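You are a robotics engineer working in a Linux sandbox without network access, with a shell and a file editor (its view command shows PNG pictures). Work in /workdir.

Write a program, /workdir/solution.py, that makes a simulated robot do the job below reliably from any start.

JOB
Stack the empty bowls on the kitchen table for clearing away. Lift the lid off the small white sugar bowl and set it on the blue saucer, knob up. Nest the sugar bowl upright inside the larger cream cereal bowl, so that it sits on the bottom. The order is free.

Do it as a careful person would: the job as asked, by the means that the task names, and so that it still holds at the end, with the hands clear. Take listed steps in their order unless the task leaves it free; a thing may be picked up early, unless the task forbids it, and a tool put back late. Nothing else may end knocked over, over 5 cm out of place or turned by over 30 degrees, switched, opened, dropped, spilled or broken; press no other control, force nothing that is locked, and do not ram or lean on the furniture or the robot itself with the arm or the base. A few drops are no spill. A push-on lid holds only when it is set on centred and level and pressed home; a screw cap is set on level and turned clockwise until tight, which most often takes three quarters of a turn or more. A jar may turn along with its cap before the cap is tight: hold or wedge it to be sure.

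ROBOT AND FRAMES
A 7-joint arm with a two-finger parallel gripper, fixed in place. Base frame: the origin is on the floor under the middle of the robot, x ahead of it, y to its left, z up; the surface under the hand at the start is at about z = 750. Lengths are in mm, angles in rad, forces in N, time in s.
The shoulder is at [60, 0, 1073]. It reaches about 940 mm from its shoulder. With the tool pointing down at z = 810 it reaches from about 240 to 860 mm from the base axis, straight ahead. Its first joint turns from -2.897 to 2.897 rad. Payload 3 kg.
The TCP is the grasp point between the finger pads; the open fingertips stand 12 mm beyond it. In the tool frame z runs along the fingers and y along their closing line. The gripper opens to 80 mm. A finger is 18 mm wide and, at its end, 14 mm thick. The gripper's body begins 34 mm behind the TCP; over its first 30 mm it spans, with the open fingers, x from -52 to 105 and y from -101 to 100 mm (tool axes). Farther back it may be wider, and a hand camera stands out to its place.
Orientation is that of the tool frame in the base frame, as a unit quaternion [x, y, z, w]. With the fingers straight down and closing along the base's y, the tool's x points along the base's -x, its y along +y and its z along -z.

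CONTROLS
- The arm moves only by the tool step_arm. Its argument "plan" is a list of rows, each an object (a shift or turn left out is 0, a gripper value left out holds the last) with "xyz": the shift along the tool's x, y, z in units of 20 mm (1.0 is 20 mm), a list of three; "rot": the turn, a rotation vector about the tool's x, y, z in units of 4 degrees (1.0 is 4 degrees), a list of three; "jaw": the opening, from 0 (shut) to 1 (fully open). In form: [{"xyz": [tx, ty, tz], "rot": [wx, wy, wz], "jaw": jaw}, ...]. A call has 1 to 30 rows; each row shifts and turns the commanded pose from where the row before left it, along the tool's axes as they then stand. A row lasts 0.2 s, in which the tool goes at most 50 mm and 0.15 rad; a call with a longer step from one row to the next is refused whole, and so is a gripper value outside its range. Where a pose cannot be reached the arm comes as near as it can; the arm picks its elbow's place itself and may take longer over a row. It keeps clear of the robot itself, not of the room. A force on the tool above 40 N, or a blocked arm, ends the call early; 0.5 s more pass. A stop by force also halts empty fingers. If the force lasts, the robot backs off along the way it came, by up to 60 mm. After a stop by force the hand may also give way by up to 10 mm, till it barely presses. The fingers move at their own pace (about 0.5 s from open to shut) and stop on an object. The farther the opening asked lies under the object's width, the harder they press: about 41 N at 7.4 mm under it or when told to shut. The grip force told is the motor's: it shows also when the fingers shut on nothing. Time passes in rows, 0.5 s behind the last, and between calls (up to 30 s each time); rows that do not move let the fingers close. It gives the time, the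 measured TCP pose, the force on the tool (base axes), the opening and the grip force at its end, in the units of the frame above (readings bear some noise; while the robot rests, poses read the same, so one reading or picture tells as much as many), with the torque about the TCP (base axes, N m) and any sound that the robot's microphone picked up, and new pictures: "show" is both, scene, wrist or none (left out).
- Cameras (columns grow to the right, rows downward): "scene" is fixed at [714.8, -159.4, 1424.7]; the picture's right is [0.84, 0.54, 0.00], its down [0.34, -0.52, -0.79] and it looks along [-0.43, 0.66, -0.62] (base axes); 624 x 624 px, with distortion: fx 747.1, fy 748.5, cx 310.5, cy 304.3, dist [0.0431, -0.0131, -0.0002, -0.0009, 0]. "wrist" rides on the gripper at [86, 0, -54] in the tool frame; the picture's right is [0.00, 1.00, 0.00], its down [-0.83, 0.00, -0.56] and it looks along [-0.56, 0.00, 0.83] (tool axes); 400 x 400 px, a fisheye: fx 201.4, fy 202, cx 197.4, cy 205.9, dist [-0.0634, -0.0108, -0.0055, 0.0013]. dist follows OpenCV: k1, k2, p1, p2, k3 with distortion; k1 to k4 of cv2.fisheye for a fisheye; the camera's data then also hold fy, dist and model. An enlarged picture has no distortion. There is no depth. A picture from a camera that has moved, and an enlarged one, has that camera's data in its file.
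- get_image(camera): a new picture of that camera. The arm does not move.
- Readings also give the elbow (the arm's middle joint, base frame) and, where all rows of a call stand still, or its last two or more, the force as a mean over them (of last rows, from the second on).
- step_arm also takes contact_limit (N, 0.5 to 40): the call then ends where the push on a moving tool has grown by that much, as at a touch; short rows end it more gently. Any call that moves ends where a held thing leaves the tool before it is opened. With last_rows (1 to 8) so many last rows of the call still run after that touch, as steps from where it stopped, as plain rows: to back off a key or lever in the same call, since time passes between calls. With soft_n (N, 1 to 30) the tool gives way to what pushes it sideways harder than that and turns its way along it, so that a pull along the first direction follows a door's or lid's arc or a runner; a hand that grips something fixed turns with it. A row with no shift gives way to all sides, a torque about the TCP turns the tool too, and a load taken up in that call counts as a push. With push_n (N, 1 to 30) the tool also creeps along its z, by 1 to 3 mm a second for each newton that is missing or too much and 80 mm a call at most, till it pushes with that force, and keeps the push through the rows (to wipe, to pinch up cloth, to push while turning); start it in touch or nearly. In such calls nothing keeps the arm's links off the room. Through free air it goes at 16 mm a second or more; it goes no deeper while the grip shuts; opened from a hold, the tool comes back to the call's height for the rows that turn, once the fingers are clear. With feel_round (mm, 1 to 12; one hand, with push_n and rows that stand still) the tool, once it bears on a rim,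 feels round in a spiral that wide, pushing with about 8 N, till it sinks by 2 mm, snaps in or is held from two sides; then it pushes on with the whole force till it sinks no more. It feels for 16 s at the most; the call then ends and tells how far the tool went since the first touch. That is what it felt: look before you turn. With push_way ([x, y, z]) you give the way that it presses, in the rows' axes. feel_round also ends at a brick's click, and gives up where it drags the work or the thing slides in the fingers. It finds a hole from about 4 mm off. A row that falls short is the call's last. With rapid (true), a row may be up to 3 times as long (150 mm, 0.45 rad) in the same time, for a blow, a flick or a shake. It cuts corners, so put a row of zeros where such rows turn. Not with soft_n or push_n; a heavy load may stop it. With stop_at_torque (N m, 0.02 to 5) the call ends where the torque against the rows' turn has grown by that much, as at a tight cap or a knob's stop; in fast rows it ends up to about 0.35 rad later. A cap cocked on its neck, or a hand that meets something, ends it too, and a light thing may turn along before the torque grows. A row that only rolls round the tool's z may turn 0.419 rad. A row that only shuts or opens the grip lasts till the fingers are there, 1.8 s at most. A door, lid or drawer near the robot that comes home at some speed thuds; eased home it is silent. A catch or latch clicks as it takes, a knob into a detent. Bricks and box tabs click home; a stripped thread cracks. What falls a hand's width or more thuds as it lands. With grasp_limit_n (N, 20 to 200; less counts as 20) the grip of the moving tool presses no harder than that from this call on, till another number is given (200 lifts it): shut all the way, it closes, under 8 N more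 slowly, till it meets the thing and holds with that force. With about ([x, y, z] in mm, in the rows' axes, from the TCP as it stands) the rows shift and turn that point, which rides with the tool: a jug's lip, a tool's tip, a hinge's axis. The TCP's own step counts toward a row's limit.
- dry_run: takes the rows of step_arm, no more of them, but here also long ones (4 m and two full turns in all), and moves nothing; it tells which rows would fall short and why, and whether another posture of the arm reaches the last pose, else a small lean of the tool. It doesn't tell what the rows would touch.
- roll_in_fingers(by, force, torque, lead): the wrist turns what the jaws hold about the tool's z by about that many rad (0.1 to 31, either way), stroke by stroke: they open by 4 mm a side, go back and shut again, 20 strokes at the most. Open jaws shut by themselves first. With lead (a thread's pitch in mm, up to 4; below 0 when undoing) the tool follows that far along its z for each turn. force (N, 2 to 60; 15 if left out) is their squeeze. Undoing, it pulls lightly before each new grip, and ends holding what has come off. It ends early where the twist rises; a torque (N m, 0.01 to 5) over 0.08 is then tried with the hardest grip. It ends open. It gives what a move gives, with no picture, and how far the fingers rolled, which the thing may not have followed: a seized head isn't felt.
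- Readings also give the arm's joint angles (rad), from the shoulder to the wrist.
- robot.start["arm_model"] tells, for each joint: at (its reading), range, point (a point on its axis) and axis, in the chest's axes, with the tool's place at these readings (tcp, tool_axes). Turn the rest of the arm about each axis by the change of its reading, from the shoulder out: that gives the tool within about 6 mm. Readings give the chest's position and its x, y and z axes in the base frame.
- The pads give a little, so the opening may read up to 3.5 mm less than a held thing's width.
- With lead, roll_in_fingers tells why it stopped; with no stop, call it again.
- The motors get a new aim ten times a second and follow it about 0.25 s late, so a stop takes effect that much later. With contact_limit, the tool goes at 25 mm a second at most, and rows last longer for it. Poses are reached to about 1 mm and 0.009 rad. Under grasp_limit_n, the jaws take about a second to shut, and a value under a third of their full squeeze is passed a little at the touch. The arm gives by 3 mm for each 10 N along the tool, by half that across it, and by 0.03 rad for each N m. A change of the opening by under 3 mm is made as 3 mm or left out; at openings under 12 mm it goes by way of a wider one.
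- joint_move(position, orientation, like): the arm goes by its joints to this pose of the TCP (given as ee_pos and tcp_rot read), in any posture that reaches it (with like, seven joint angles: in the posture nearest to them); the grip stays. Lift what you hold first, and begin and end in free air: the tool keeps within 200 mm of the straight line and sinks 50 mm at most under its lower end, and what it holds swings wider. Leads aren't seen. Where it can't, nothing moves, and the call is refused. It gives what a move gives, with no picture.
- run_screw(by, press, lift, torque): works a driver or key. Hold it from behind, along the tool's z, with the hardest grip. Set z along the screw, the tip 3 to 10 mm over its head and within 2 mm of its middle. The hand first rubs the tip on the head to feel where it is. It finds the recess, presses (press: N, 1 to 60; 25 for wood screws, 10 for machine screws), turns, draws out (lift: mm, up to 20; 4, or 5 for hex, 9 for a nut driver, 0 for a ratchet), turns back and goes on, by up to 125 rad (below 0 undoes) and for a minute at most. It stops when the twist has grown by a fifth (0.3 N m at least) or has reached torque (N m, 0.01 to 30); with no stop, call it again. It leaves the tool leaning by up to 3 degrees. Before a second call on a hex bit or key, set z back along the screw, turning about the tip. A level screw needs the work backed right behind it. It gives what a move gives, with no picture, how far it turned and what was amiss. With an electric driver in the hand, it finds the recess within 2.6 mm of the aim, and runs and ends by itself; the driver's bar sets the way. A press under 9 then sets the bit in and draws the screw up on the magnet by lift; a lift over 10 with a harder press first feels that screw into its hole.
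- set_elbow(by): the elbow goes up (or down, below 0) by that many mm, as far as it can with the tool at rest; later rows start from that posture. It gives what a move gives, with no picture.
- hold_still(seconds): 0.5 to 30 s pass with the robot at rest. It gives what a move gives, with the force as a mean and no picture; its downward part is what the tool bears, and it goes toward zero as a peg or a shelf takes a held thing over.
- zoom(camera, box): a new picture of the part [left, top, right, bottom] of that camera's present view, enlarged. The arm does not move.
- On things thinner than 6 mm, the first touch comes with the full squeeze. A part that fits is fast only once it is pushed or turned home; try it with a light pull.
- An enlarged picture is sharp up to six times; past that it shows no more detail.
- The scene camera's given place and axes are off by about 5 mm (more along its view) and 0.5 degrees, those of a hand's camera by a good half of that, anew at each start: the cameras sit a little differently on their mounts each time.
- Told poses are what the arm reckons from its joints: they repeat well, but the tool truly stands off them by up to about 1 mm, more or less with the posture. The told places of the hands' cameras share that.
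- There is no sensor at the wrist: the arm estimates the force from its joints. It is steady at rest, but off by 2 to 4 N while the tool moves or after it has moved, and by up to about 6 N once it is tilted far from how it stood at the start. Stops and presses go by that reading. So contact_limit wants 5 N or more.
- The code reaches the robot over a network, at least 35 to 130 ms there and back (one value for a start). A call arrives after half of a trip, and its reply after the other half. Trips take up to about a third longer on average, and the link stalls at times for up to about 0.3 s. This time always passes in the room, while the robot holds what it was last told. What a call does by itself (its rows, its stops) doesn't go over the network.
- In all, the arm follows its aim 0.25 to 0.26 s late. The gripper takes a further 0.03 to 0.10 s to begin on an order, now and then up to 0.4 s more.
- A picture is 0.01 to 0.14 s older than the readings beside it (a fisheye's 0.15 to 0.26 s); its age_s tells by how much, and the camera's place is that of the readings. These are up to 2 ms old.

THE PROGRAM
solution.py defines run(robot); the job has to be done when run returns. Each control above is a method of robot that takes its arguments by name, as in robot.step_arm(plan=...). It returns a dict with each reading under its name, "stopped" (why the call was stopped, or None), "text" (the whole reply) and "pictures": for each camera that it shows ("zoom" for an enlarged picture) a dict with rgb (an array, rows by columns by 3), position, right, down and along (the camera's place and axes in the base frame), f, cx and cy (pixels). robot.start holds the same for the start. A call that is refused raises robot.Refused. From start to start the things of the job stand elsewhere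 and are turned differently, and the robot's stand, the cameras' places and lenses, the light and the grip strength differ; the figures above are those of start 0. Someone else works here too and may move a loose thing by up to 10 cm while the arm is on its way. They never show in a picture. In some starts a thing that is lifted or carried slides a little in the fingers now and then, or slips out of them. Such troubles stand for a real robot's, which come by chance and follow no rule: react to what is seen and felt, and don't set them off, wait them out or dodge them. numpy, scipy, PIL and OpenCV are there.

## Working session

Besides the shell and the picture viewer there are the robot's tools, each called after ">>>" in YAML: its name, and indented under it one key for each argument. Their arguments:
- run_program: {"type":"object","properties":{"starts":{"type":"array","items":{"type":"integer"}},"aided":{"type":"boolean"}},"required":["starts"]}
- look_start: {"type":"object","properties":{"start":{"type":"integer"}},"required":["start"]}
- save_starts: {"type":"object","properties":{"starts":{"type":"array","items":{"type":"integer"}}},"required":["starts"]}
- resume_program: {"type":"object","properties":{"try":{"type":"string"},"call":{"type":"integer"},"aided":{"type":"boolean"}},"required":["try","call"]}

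Start 0 reads:
time: 0.0
ee_pos: [447.4, 181.6, 1126.5]
tcp_rot: [-0.001, 1.0, -0.001, -0.001]
force: [0.0, 0.0, 0.0]
moment: [0.0, 0.0, 0.0]
gripper_width: 79.9
finger_force: 0.1
joint angles: [0.412, -0.401, 0.023, 2.342, 0.009, 1.203, 0.429]
elbow: [16.2, -16.9, 1395.9]
chest position: [0.1, 0.0, 1072.8]
chest axes: [[1.0, 0.0004, 0.0], [-0.0004, 1.0, 0.0], [0.0, 0.0, 1.0]]
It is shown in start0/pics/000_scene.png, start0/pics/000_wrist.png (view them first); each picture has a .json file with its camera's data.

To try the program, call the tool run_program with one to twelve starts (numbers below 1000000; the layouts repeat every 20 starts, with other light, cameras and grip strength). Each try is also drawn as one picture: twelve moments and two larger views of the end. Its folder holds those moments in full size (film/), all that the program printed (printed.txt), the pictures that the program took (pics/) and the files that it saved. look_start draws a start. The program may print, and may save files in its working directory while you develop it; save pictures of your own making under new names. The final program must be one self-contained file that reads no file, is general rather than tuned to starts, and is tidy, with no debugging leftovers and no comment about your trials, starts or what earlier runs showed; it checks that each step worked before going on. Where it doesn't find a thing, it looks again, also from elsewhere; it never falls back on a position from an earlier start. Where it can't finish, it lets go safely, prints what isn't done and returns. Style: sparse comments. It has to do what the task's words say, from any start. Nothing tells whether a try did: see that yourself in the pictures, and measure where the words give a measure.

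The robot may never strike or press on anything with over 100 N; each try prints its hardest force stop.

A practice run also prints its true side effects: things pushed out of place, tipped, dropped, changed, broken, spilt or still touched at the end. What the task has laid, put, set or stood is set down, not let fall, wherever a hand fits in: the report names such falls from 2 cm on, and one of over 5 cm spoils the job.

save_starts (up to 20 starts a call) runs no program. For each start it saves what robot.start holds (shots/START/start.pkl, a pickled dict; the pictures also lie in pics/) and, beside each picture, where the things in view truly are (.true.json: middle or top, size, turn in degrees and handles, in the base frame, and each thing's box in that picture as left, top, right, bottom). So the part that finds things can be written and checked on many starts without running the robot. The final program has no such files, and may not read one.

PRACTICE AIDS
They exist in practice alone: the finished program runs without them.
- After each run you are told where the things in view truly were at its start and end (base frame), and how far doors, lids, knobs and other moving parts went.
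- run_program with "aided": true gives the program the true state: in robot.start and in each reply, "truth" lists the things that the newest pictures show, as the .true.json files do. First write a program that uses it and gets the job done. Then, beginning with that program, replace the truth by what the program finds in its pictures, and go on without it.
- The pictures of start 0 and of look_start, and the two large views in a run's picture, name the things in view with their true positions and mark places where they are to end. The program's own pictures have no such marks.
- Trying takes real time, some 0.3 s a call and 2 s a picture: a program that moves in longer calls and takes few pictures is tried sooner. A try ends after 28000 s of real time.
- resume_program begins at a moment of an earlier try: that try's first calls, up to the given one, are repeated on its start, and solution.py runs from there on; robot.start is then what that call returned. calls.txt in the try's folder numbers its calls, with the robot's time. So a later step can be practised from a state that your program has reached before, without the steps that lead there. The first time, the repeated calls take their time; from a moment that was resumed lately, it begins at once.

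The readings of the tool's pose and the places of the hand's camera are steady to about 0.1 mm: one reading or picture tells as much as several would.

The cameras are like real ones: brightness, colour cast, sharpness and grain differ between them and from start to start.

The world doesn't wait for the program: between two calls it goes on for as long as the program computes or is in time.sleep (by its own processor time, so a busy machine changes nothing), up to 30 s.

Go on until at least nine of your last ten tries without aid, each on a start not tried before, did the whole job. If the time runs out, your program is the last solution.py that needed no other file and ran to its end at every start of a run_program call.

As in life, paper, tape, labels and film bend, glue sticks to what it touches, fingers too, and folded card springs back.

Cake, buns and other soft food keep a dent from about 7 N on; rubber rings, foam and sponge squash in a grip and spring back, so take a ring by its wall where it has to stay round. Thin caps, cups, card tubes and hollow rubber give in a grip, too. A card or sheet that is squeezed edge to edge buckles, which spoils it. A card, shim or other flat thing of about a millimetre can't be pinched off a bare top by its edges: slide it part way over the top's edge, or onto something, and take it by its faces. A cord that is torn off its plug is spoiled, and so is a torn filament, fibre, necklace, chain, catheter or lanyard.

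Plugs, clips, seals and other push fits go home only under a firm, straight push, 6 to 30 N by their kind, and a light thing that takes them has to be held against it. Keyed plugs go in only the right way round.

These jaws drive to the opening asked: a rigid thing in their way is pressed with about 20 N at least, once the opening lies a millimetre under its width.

```bash
cd /workdir; ls -laR . | head -50; cat start0/pics/*.json; nproc; python3 -c "import cv2, scipy, numpy, sys; print(cv2.__version__, scipy.__version__, numpy.__version__, sys.version)"; pip list 2>/dev/null
```

```text
.:
total 16
drwxr-xr-x  4 agent agent 4096 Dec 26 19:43 .
drwxr-xr-x 22 root  root  4096 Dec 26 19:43 ..
drwxr-xr-x  2 agent agent 4096 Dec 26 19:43 pics
drwxr-xr-x  3 agent agent 4096 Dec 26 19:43 start0

./pics:
total 8
drwxr-xr-x 2 agent agent 4096 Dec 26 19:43 .
drwxr-xr-x 4 agent agent 4096 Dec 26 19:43 ..

./start0:
total 12
drwxr-xr-x 3 agent agent 4096 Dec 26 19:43 .
drwxr-xr-x 4 agent agent 4096 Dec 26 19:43 ..
drwxr-xr-x 2 agent agent 4096 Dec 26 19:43 pics

./start0/pics:
total 696
drwxr-xr-x 2 agent agent   4096 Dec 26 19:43 .
drwxr-xr-x 3 agent agent   4096 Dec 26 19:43 ..
-rw-r--r-- 1 agent agent    276 Jan  1  1970 000_scene.json
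-rw-r--r-- 1 agent agent 454948 Jan  1  1970 000_scene.png
-rw-r--r-- 1 agent agent    270 Jan  1  1970 000_wrist.json
-rw-r--r-- 1 agent agent 233683 Jan  1  1970 000_wrist.png
{"position": [714.8, -159.4, 1424.7], "right": [0.8401, 0.5424, 0.0], "down": [0.3355, -0.5198, -0.7857], "along": [-0.4261, 0.6601, -0.6187], "f": 747.1, "cx": 310.5, "cy": 304.3, "fy": 748.5, "dist": [0.0431, -0.0131, -0.0002, -0.0009, 0], "model": "radial", "age_s": 0.061}{"position": [361.5, 181.1, 1181.8], "right": [-0.0032, 1.0, -0.002], "down": [0.8279, 0.0038, 0.5609], "along": [0.5609, 0.0001, -0.828], "f": 201.4, "cx": 197.4, "cy": 205.9, "fy": 202.0, "dist": [-0.0634, -0.0108, -0.0055, 0.0013], "model": "fisheye", "age_s": 0.227}2
4.12.0 1.16.1 2.3.5 3.13.15 (main, Aug  5 2026, 12:25:43) [GCC 15.3.0]
```

View /workdir/start0/pics/000_scene.png

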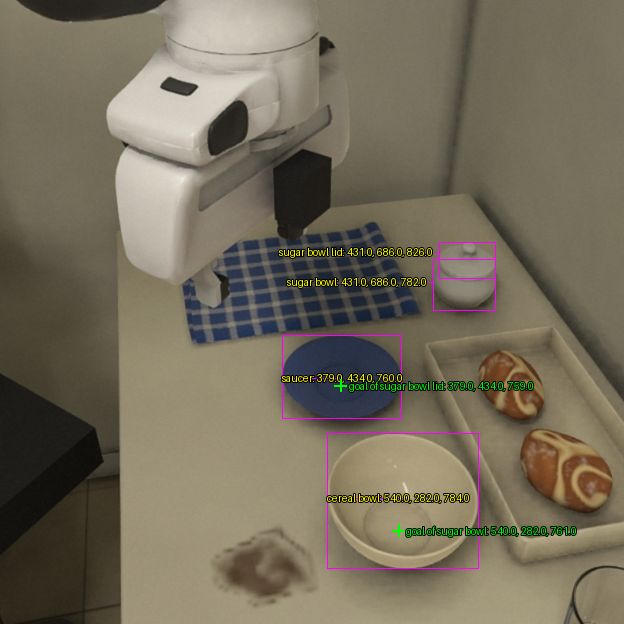

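View /workdir/start0/pics/000_wrist.png

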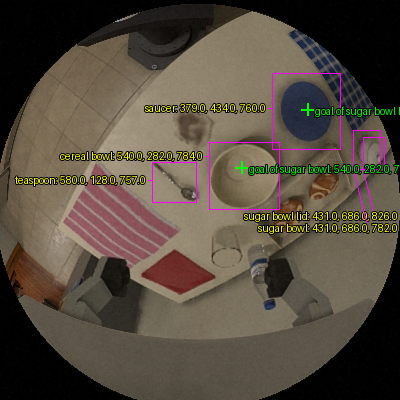

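>>> save_starts:
  starts: [0,1,2,3,4,5,6,7,8,9,10,11,12,13,14,15,16,17,18,19]

```text
shots/0: start.pkl, pics/000_scene.true.json, pics/000_wrist.true.json
shots/1: start.pkl, pics/000_scene.true.json, pics/000_wrist.true.json
shots/2: start.pkl, pics/000_scene.true.json, pics/000_wrist.true.json
shots/3: start.pkl, pics/000_scene.true.json, pics/000_wrist.true.json
shots/4: start.pkl, pics/000_scene.true.json, pics/000_wrist.true.json
shots/5: start.pkl, pics/000_scene.true.json, pics/000_wrist.true.json
shots/6: start.pkl, pics/000_scene.true.json, pics/000_wrist.true.json
shots/7: start.pkl, pics/000_scene.true.json, pics/000_wrist.true.json
shots/8: start.pkl, pics/000_scene.true.json, pics/000_wrist.true.json
shots/9: start.pkl, pics/000_scene.true.json, pics/000_wrist.true.json
shots/10: start.pkl, pics/000_scene.true.json, pics/000_wrist.true.json
shots/11: start.pkl, pics/000_scene.true.json, pics/000_wrist.true.json
shots/12: start.pkl, pics/000_scene.true.json, pics/000_wrist.true.json
shots/13: start.pkl, pics/000_scene.true.json, pics/000_wrist.true.json
shots/14: start.pkl, pics/000_scene.true.json, pics/000_wrist.true.json
shots/15: start.pkl, pics/000_scene.true.json, pics/000_wrist.true.json
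shots/16: start.pkl, pics/000_scene.true.json, pics/000_wrist.true.json
shots/17: start.pkl, pics/000_scene.true.json, pics/000_wrist.true.json
shots/18: start.pkl, pics/000_scene.true.json, pics/000_wrist.true.json
shots/19: start.pkl, pics/000_scene.true.json, pics/000_wrist.true.json
```

```bash
cd /workdir; ls -R shots/0; cat shots/0/pics/000_scene.true.json; echo; cat shots/0/pics/000_wrist.true.json; python3 -c "
import pickle
d=pickle.load(open('shots/0/start.pkl','rb'))
for k,v in d.items():
    if k!='pictures': print(k,':',v)
for k,v in d['pictures'].items():
    print(k,{a:(b if a!='rgb' else b.shape) for a,b in v.items()})
"
python3 -c "
import pickle, numpy as np, cv2
for cam in ['scene','wrist']:
  for g in range(0,20,6 if cam=='scene' else 12):
    ims=[]
    for s in range(g,g+(6 if cam=='scene' else 12)):
        if s<20:
            d=pickle.load(open(f'shots/{s}/start.pkl','rb'))
            im=np.ascontiguousarray(d['pictures'][cam]['rgb'][:,:,::-1])
            cv2.putText(im,str(s),(10,30),0,1,(0,255,255),2)
        else: im=np.zeros_like(ims[0])
        ims.append(im)
    n=3 if cam=='scene' else 4
    cv2.imwrite(f'/tmp/m_{cam}{g}.png',np.vstack([np.hstack(ims[i:i+n]) for i in range(0,len(ims),n)]))
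"
```

```text
shots/0:
pics
start.pkl

shots/0/pics:
000_scene.json
000_scene.png
000_scene.true.json
000_wrist.json
000_wrist.png
000_wrist.true.json
{"time_s": 0.0, "things": [{"name": "sugar bowl lid", "centre": [431.0, 686.0, 826.0], "size": [78.0, 78.0, 36.0], "yaw": -15.0, "tilt": 0, "foot_top_z": [808.0, 844.0], "handles": [[431.0, 686.0, 840.0]], "box": [439, 242, 495, 278]}, {"name": "saucer", "centre": [379.0, 434.0, 760.0], "size": [150.0, 148.0, 20.0], "yaw": 71.0, "tilt": 0, "foot_top_z": [750.0, 770.0], "box": [282, 335, 401, 418]}, {"name": "sugar bowl", "centre": [431.0, 686.0, 782.0], "size": [89.0, 89.0, 65.0], "yaw": -15.0, "tilt": 0, "foot_top_z": [750.0, 815.0], "box": [433, 259, 495, 310]}, {"name": "cereal bowl", "top": [540.0, 282.0, 758.0], "size": [54.0, 54.0], "yaw": 127.0}, {"name": "cereal bowl", "centre": [540.0, 282.0, 784.0], "size": [150.0, 148.0, 68.0], "yaw": 127.0, "tilt": 0, "foot_top_z": [750.0, 818.0], "box": [327, 433, 478, 568]}, {"name": "teaspoon", "centre": [580.0, 128.0, 757.0], "size": [140.0, 29.0, 14.0], "yaw": 45.0, "tilt": 0, "foot_top_z": [750.0, 764.0], "handles": [[566.0, 114.0, 757.0]]}]}
{"time_s": 0.0, "things": [{"name": "sugar bowl lid", "centre": [431.0, 686.0, 826.0], "size": [78.0, 78.0, 36.0], "yaw": -15.0, "tilt": 0, "foot_top_z": [808.0, 844.0], "handles": [[431.0, 686.0, 840.0]], "box": [363, 137, 384, 171]}, {"name": "saucer", "centre": [379.0, 434.0, 760.0], "size": [150.0, 148.0, 20.0], "yaw": 71.0, "tilt": 0, "foot_top_z": [750.0, 770.0], "box": [272, 73, 340, 149]}, {"name": "sugar bowl", "centre": [431.0, 686.0, 782.0], "size": [89.0, 89.0, 65.0], "yaw": -15.0, "tilt": 0, "foot_top_z": [750.0, 815.0], "box": [353, 130, 380, 169]}, {"name": "cereal bowl", "top": [540.0, 282.0, 758.0], "size": [54.0, 54.0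], "yaw": 127.0}, {"name": "cereal bowl", "centre": [540.0, 282.0, 784.0], "size": [150.0, 148.0, 68.0], "yaw": 127.0, "tilt": 0, "foot_top_z": [750.0, 818.0], "box": [209, 142, 279, 209]}, {"name": "teaspoon", "centre": [580.0, 128.0, 757.0], "size": [140.0, 29.0, 14.0], "yaw": 45.0, "tilt": 0, "foot_top_z": [750.0, 764.0], "handles": [[566.0, 114.0, 757.0]], "box": [152, 162, 196, 202]}]}stopped : None
text : time: 0.0
ee_pos: [447.4, 181.6, 1126.5]
tcp_rot: [-0.001, 1.0, -0.001, -0.001]
force: [0.0, 0.0, 0.0]
moment: [0.0, 0.0, 0.0]
gripper_width: 79.9
finger_force: 0.1
joint angles: [0.412, -0.401, 0.023, 2.342, 0.009, 1.203, 0.429]
elbow: [16.2, -16.9, 1395.9]
chest position: [0.1, 0.0, 1072.8]
chest axes: [[1.0, 0.0004, 0.0], [-0.0004, 1.0, 0.0], [0.0, 0.0, 1.0]]
time : 0.0
ee_pos : [447.4, 181.6, 1126.5]
tcp_rot : [-0.001, 1.0, -0.001, -0.001]
force : [0.0, 0.0, 0.0]
moment : [0.0, 0.0, 0.0]
gripper_width : 79.9
finger_force : 0.1
joint angles : [0.412, -0.401, 0.023, 2.342, 0.009, 1.203, 0.429]
elbow : [16.2, -16.9, 1395.9]
chest position : [0.1, 0.0, 1072.8]
chest axes : [[1.0, 0.0004, 0.0], [-0.0004, 1.0, 0.0], [0.0, 0.0, 1.0]]
arm_model : {'at': [0.41277, -0.40143, 0.02321, 2.34293, 0.00785, 1.20236, 0.429], 'range': [[-2.86234, 2.86234], [-1.72788, 1.72788], [-2.86234, 2.86234], [0.10472, 3.03687], [-2.86234, 2.86234], [-0.57596, 3.12414], [-3.64774, 2.07694]], 'point': [[60.0, 0.0, 0.0], [60.0, 0.0, 0.0], [-53.1, -49.5, 290.9], [15.7, -17.3, 323.1], [367.8, 145.3, 260.9], [367.8, 145.3, 260.9], [447.6, 181.8, 153.6]], 'axis': [[0.0, 0.0, 1.0], [-0.4011, 0.916, 0.0], [-0.3579, -0.1567, 0.9205], [-0.4205, 0.9072, -0.009], [0.847, 0.389, -0.3623], [-0.418, 0.9085, -0.0017], [-0.0015, -0.0025, -1.0]], 'slides': [False, False, False, False, False, False, False],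 'tcp': [447.4, 181.5, 53.6], 'tool_axes': [[-1.0, -0.0021, 0.0015], [-0.0021, 1.0, -0.0025], [-0.0015, -0.0025, -1.0]]}
scene {'position': array([ 714.8, -159.4, 1424.7]), 'right': array([0.8401, 0.5424, 0.    ]), 'down': array([ 0.3355, -0.5198, -0.7857]), 'along': array([-0.4261,  0.6601, -0.6187]), 'f': 747.1, 'cx': 310.5, 'cy': 304.3, 'fy': 748.5, 'dist': array([ 0.0431, -0.0131, -0.0002, -0.0009,  0.    ]), 'model': 'radial', 'age_s': 0.061, 'rgb': (624, 624, 3)}
wrist {'position': array([ 361.5,  181.1, 1181.8]), 'right': array([-0.0032,  1.    , -0.002 ]), 'down': array([0.8279, 0.0038, 0.5609]), 'along': array([ 5.609e-01,  1.000e-04, -8.280e-01]), 'f': 201.4, 'cx': 197.4, 'cy': 205.9, 'fy': 202.0, 'dist': array([-0.0634, -0.0108, -0.0055,  0.0013]), 'model': 'fisheye', 'age_s': 0.227, 'rgb': (400, 400, 3)}
```

View /tmp/m_scene0.png

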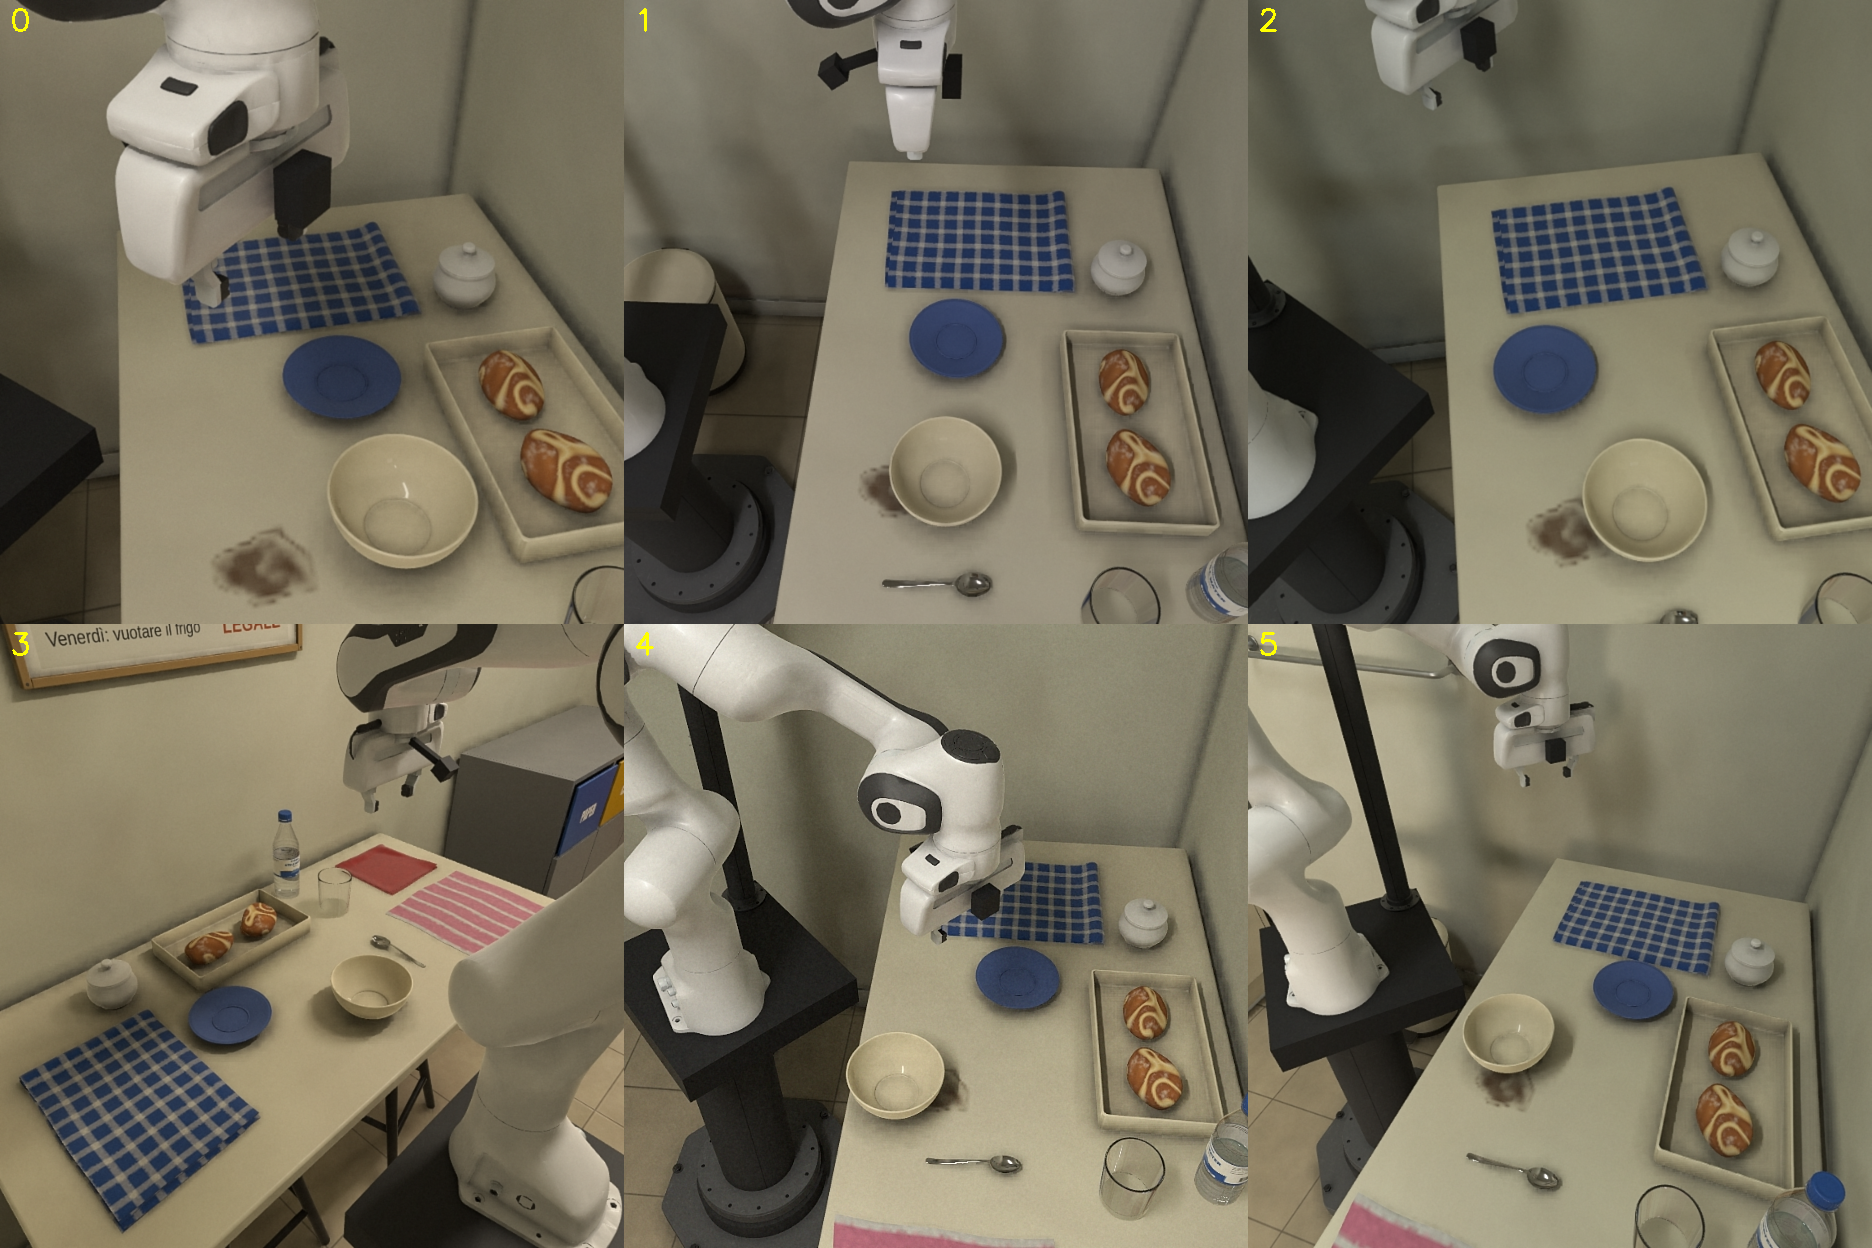

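View /tmp/m_scene6.png

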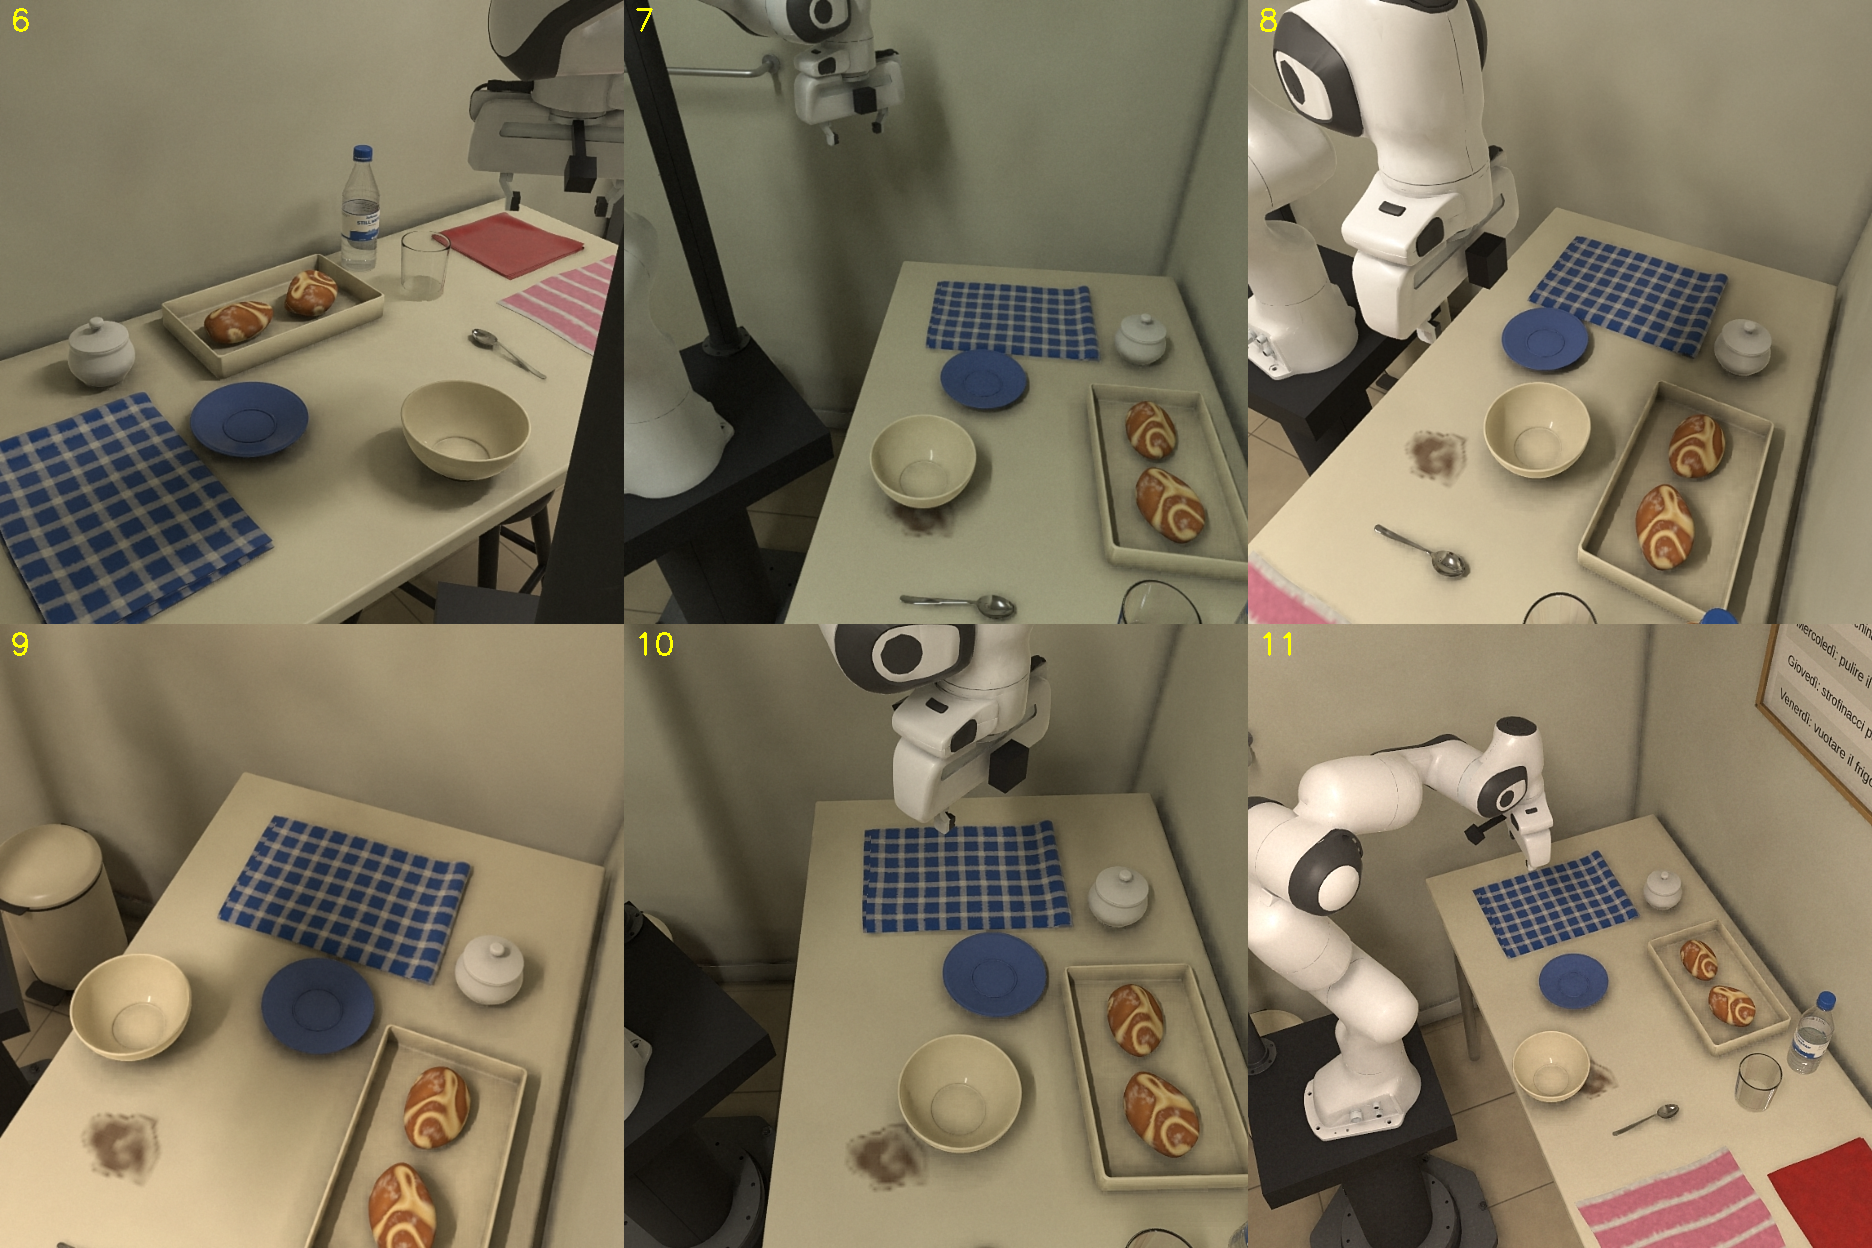

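View /tmp/m_scene12.png

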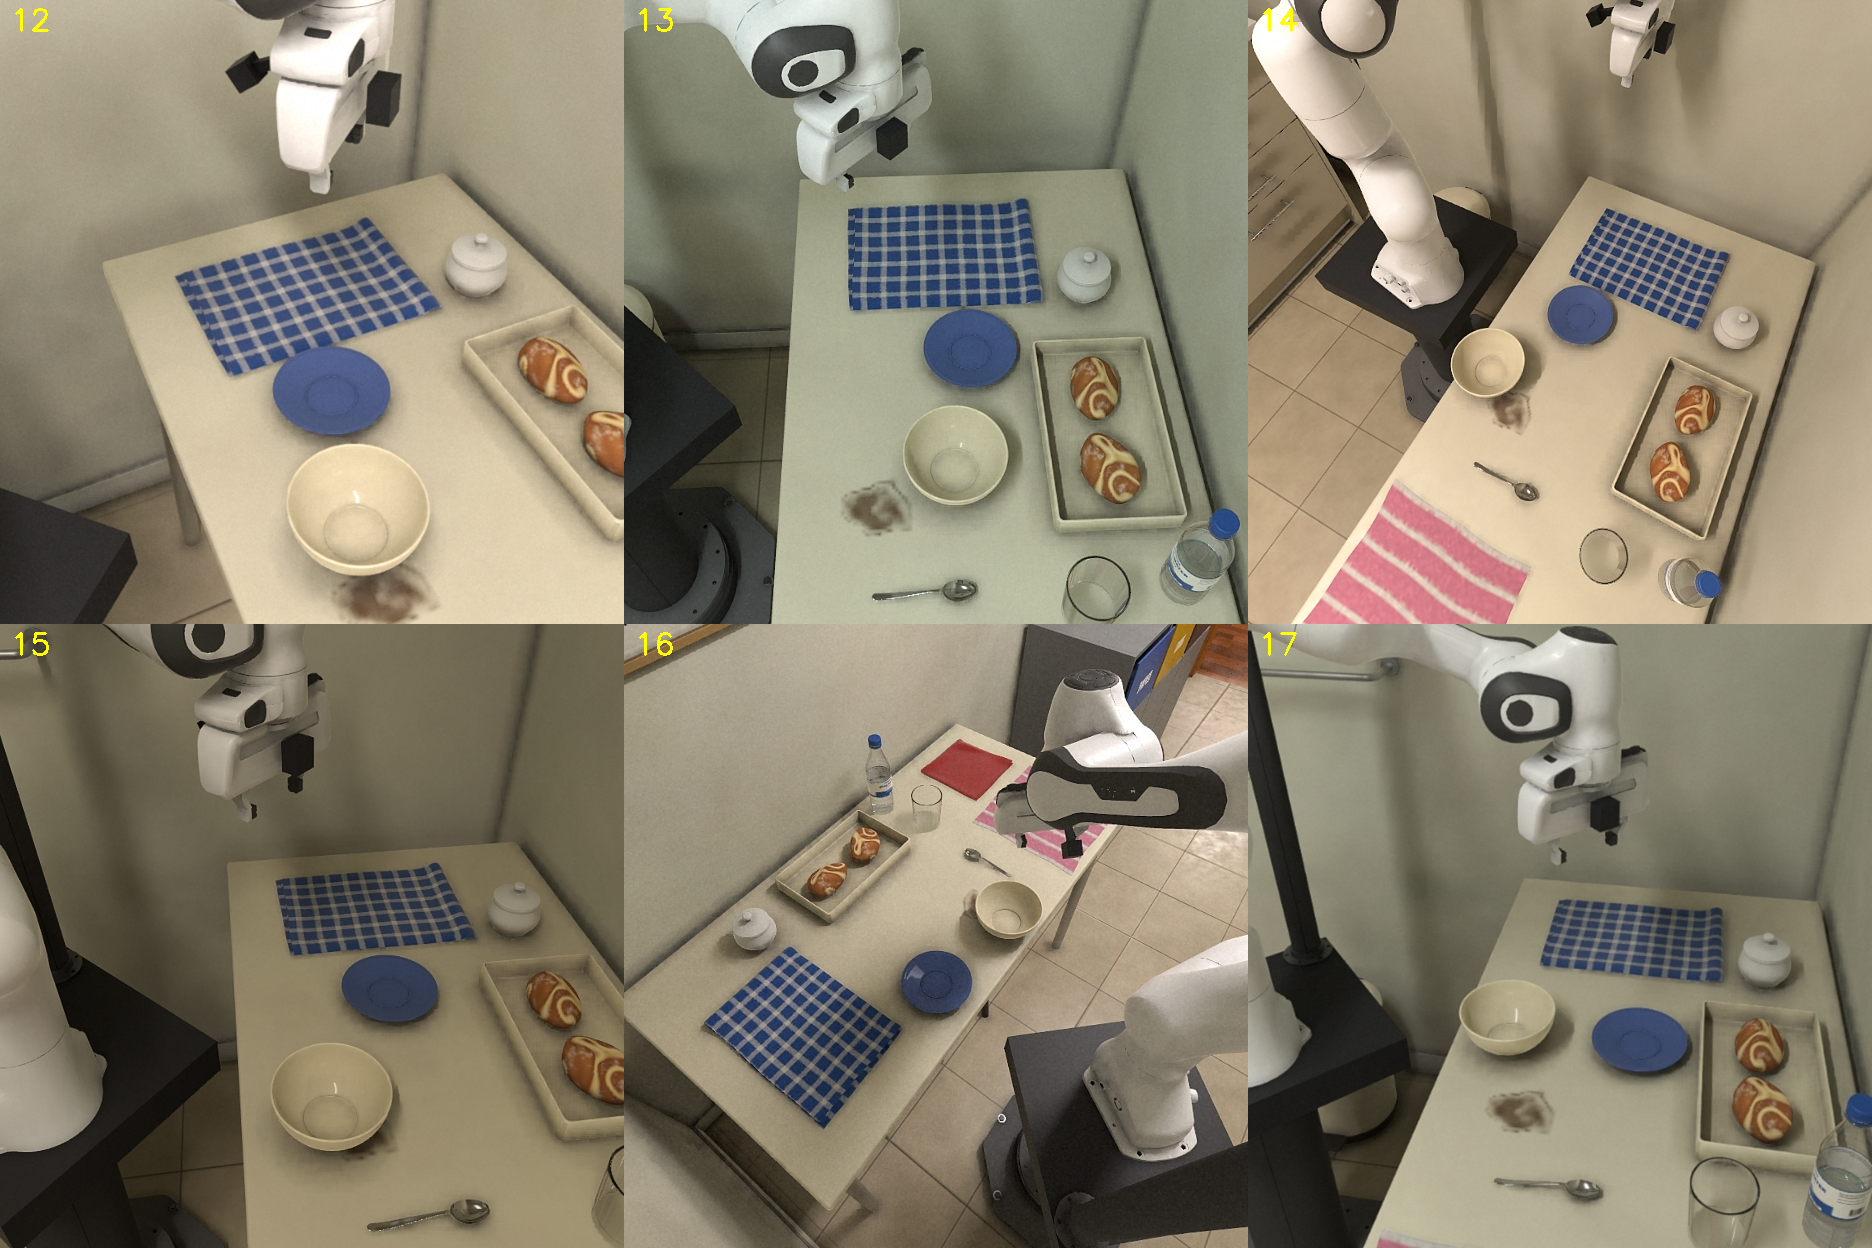

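```bash
cd /workdir; python3 -c "
import pickle, json, numpy as np
for s in range(20):
    d=pickle.load(open(f'shots/{s}/start.pkl','rb'))
    t=json.load(open(f'shots/{s}/pics/000_scene.true.json'))['things']
    o={x['name']:x for x in t if 'centre' in x}
    def f(n): 
        x=o[n]; return f\"{x['centre']} {x['size']} r={np.hypot(*x['centre'][:2]):.0f}\"
    print(s,'SB',f('sugar bowl'),'| S',o['saucer']['centre'],'| C',o['cereal bowl']['centre'],o['cereal bowl']['size'],'spoonyaw',o.get('teaspoon',{}).get('yaw'))
    w=d['pictures']['wrist'];c=d['pictures']['scene']
    print('    ee',d['ee_pos'],d['tcp_rot'],'chest',d['chest position'],'wf',w['f'],np.round(w['position']-d['ee_pos'],0),w['rgb'].shape,'cam',c['position'],c['f'],c['rgb'].shape)
"
```

```text
0 SB [431.0, 686.0, 782.0] [89.0, 89.0, 65.0] r=810 | S [379.0, 434.0, 760.0] | C [540.0, 282.0, 784.0] [150.0, 148.0, 68.0] spoonyaw 45.0
    ee [447.4, 181.6, 1126.5] [-0.001, 1.0, -0.001, -0.001] chest [0.1, 0.0, 1072.8] wf 201.4 [-86.  -0.  55.] (400, 400, 3) cam [ 714.8 -159.4 1424.7] 747.1 (624, 624, 3)Traceback (most recent call last):
  File "<string>", line 9, in <module>
    print(s,'SB',f('sugar bowl'),'| S',o['saucer']['centre'],'| C',o['cereal bowl']['centre'],o['cereal bowl']['size'],'spoonyaw',o.get('teaspoon',{}).get('yaw'))
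                                                                   ~^^^^^^^^^^^^^^^
KeyError: 'cereal bowl'
```

View /tmp/m_wrist0.png

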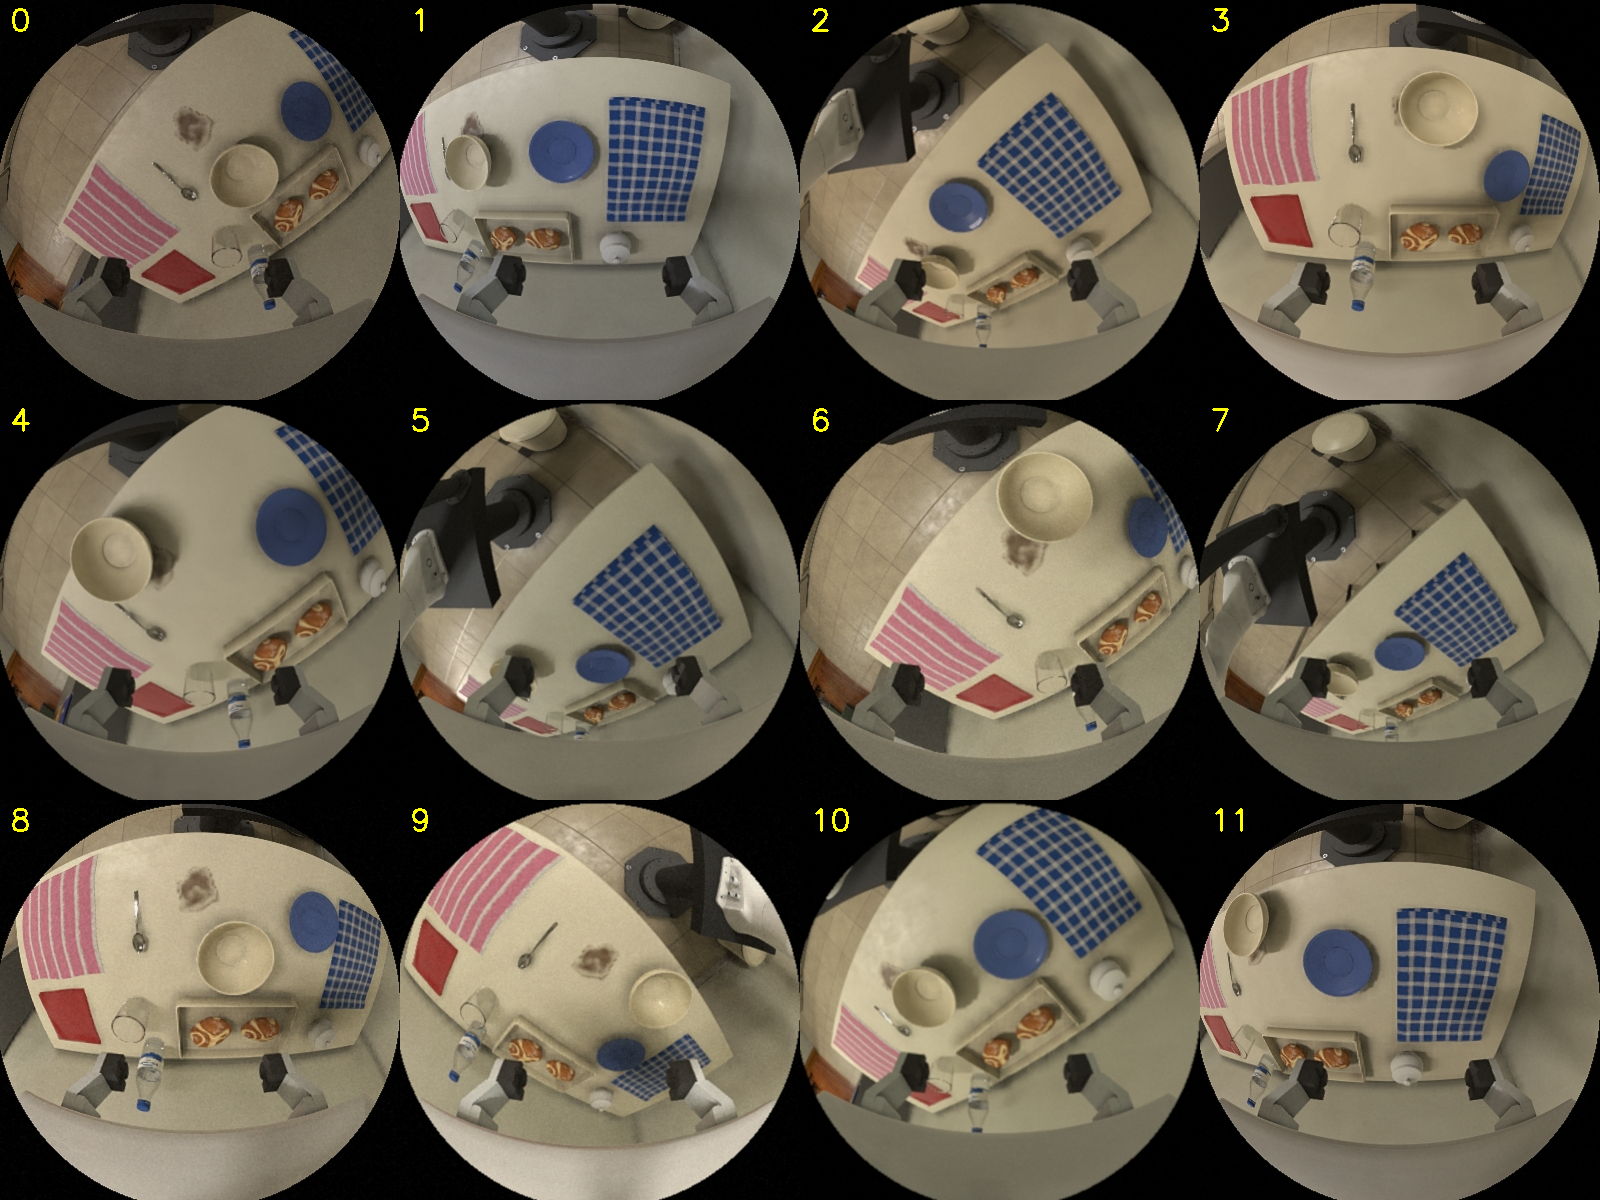

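```bash
cd /workdir; cat shots/1/pics/000_scene.true.json; echo; python3 -c "
import pickle, json, numpy as np
for s in range(20):
    d=pickle.load(open(f'shots/{s}/start.pkl','rb'))
    t=json.load(open(f'shots/{s}/pics/000_scene.true.json'))['things']+json.load(open(f'shots/{s}/pics/000_wrist.true.json'))['things']
    o={x['name']:x for x in t if 'centre' in x}
    def f(n): 
        if n not in o: return None
        x=o[n]; return f\"{[int(v) for v in x['centre']]} {[int(v) for v in x['size']]} r={np.hypot(*x['centre'][:2]):.0f}\"
    print(s,'SB',f('sugar bowl'),'| S',f('saucer'),'| C',f('cereal bowl'),'spoonyaw',o.get('teaspoon',{}).get('yaw'))
    w=d['pictures']['wrist'];c=d['pictures']['scene']
    print('    ee',d['ee_pos'],'chest',d['chest position'],'wf',w['f'],np.round(w['position']-d['ee_pos'],0),'cam',c['position'],c['f'])
"
```

```text
{"time_s": 0.0, "things": [{"name": "sugar bowl lid", "centre": [840.0, 280.0, 826.0], "size": [78.0, 78.0, 36.0], "yaw": -60.0, "tilt": 0, "foot_top_z": [808.0, 844.0], "handles": [[840.0, 280.0, 840.0]], "box": [474, 240, 523, 277]}, {"name": "saucer", "centre": [569.0, 147.0, 760.0], "size": [150.0, 148.0, 20.0], "yaw": 44.0, "tilt": 0, "foot_top_z": [750.0, 770.0], "box": [285, 299, 379, 378]}, {"name": "sugar bowl", "centre": [840.0, 280.0, 782.0], "size": [89.0, 89.0, 65.0], "yaw": -60.0, "tilt": 0, "foot_top_z": [750.0, 815.0], "box": [467, 254, 521, 296]}, {"name": "cereal bowl", "top": [558.0, -89.0, 758.0], "size": [54.0, 54.0], "yaw": -168.0}, {"name": "tea towel", "centre": [607.0, 372.0, 753.0], "corners": [[773.0, 254.0, 751.0], [771.0, 482.0, 752.0], [440.0, 486.0, 751.0], [445.0, 255.0, 751.0]], "top_z": 766.0, "own_corners": [[440.0, 486.0, 751.0], [442.0, 481.0, 753.0], [449.0, 482.0, 754.0], [453.0, 482.0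, 756.0]], "lies_open": 0.26, "box": [261, 190, 452, 293]}]}
0 SB [431, 686, 782] [89, 89, 65] r=810 | S [379, 434, 760] [150, 148, 20] r=576 | C [540, 282, 784] [150, 148, 68] r=609 spoonyaw 45.0
    ee [447.4, 181.6, 1126.5] chest [0.1, 0.0, 1072.8] wf 201.4 [-86.  -0.  55.] cam [ 714.8 -159.4 1424.7] 747.1
1 SB [840, 280, 782] [89, 89, 65] r=885 | S [569, 147, 760] [150, 148, 20] r=588 | C None spoonyaw None
    ee [510.4, 226.4, 1130.7] chest [-0.1, -0.2, 1073.0] wf 201.4 [-86.  -1.  55.] cam [ 552.6 -406.2 1639.4] 645.8
2 SB [431, 686, 782] [89, 89, 65] r=810 | S [284, 338, 760] [150, 148, 20] r=441 | C None spoonyaw None
    ee [86.8, 436.0, 1115.9] chest [0.0, -0.2, 1073.1] wf 201.4 [-87.  -0.  55.] cam [ 613.4  -57.6 1601.1] 670.8
3 SB [740, 230, 782] [89, 89, 65] r=775 | S [540, 110, 760] [150, 148, 20] r=551 | C [386, -98, 784] [150, 148, 68] r=398 spoonyaw 0.0
    ee [434.7, -173.0, 1130.4] chest [-0.1, 0.0, 1073.1] wf 201.4 [-86.  -0.  55.] cam [ -71.5  507.1 1451.3] 539.7
4 SB [431, 686, 782] [89, 89, 65] r=810 | S [365, 426, 760] [150, 148, 20] r=561 | C [414, 115, 784] [150, 148, 68] r=430 spoonyaw 45.0
    ee [400.8, 258.4, 1036.1] chest [-0.0, 0.1, 1073.0] wf 201.4 [-86.   1.  55.] cam [1005.4 -290.3 1804.2] 784.9
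5 SB [396, 721, 782] [89, 89, 65] r=823 | S [339, 495, 760] [150, 148, 20] r=600 | C None spoonyaw None
    ee [-10.1, 484.3, 1052.7] chest [-0.2, -0.2, 1072.9] wf 201.4 [-86.   1.  54.] cam [ 880.4   71.2 1495.7] 518.1
6 SB [431, 686, 782] [89, 89, 65] r=810 | S [355, 460, 760] [150, 148, 20] r=581 | C [339, 196, 784] [150, 148, 68] r=392 spoonyaw 45.0
    ee [412.3, 122.5, 1062.7] chest [0.0, 0.2, 1073.1] wf 201.4 [-87.   0.  55.] cam [-400.6  259.6 1396.1] 779.6
7 SB [360, 757, 782] [89, 89, 65] r=838 | S [242, 479, 760] [150, 148, 20] r=537 | C None spoonyaw None
    ee [-114.5, 472.1, 1110.4] chest [-0.0, 0.0, 1073.0] wf 201.4 [-86.  -1.  54.] cam [ 780.5  -41.9 1465.8] 573.4
8 SB [740, 280, 782] [89, 89, 65] r=791 | S [428, 170, 760] [150, 148, 20] r=461 | C [518, -23, 784] [150, 148, 68] r=519 spoonyaw 0.0
    ee [474.4, -99.2, 1098.6] chest [-0.1, -0.2, 1072.9] wf 201.4 [-86.  -0.  55.] cam [ 749.9 -423.3 1476.7] 566.5
9 SB [757, -360, 782] [89, 89, 65] r=838 | S [530, -304, 760] [150, 148, 20] r=611 | C [306, -235, 784] [150, 148, 68] r=386 spoonyaw -45.0
    ee [161.0, -377.2, 1115.1] chest [-0.1, -0.1, 1072.9] wf 201.4 [-87.  -0.  55.] cam [ 302.4 -787.2 1625.2] 756.2
10 SB [396, 721, 782] [89, 89, 65] r=823 | S [339, 495, 760] [150, 148, 20] r=600 | C [438, 309, 784] [150, 148, 68] r=536 spoonyaw None
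    ee [307.4, 467.8, 1095.4] chest [0.0, 0.1, 1073.0] wf 201.4 [-86.  -1.  55.] cam [ 667.    18.4 1581.9] 679.5
11 SB [790, 230, 782] [89, 89, 65] r=823 | S [501, 81, 760] [150, 148, 20] r=508 | C [367, -120, 784] [150, 148, 68] r=386 spoonyaw None
    ee [440.8, 202.7, 1076.0] chest [-0.1, -0.0, 1073.0] wf 201.4 [-86.   0.  55.] cam [  46.5 -926.1 2198.3] 842.1
12 SB [431, 757, 782] [89, 89, 65] r=871 | S [308, 474, 760] [150, 148, 20] r=565 | C [401, 295, 784] [150, 148, 68] r=498 spoonyaw None
    ee [315.0, 462.8, 1119.6] chest [-0.2, -0.1, 1073.0] wf 201.4 [-85.   0.  55.] cam [ 524.6 -159.9 1514.7] 784.3
13 SB [431, 757, 782] [89, 89, 65] r=871 | S [375, 530, 760] [150, 148, 20] r=649 | C [494, 358, 784] [150, 148, 68] r=610 spoonyaw None
    ee [235.8, 475.0, 1127.3] chest [-0.0, -0.1, 1073.1] wf 201.4 [-86.   1.  55.] cam [ 829.6  -56.  1887.5] 842.1
14 SB [740, 180, 782] [89, 89, 65] r=762 | S [422, 64, 760] [150, 148, 20] r=427 | C None spoonyaw None
    ee [352.2, 416.0, 1138.4] chest [0.1, -0.0, 1073.1] wf 201.4 [-87.   0.  54.] cam [ 608.  -399.6 1717.4] 470.9
15 SB [396, 721, 782] [89, 89, 65] r=823 | S [317, 444, 760] [150, 148, 20] r=546 | C [381, 200, 784] [150, 148, 68] r=430 spoonyaw None
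    ee [184.4, 337.4, 1096.1] chest [0.0, 0.1, 1073.0] wf 201.4 [-86.   0.  55.] cam [ 673.7 -223.  1467.2] 646.0
16 SB [467, 721, 782] [89, 89, 65] r=859 | S [294, 342, 760] [150, 148, 20] r=451 | C [429, 161, 784] [150, 148, 68] r=458 spoonyaw 45.0
    ee [402.4, 128.5, 1049.6] chest [0.1, 0.0, 1072.9] wf 201.4 [-86.  -0.  54.] cam [-176.3  410.5 1662.6] 478.5
17 SB [396, 792, 782] [89, 89, 65] r=885 | S [407, 502, 760] [150, 148, 20] r=646 | C [277, 342, 784] [150, 148, 68] r=440 spoonyaw None
    ee [317.3, 461.8, 1083.0] chest [-0.1, -0.0, 1073.0] wf 201.4 [-86.  -1.  54.] cam [1100.  -128.8 1582.8] 777.1
18 SB [431, 686, 782] [89, 89, 65] r=810 | S [380, 421, 760] [150, 148, 20] r=567 | C [359, 208, 784] [150, 148, 68] r=415 spoonyaw 45.0
    ee [413.7, 103.1, 1045.0] chest [-0.0, 0.1, 1073.0] wf 201.4 [-87.  -0.  55.] cam [-144.8  528.1 1628.9] 492.3
19 SB [431, 757, 782] [89, 89, 65] r=871 | S [305, 457, 760] [150, 148, 20] r=549 | C [425, 206, 784] [150, 148, 68] r=472 spoonyaw 45.0
    ee [394.7, 112.7, 1101.5] chest [-0.2, 0.1, 1072.9] wf 201.4 [-86.  -0.  55.] cam [ 865.   296.4 1679.8] 678.2
```

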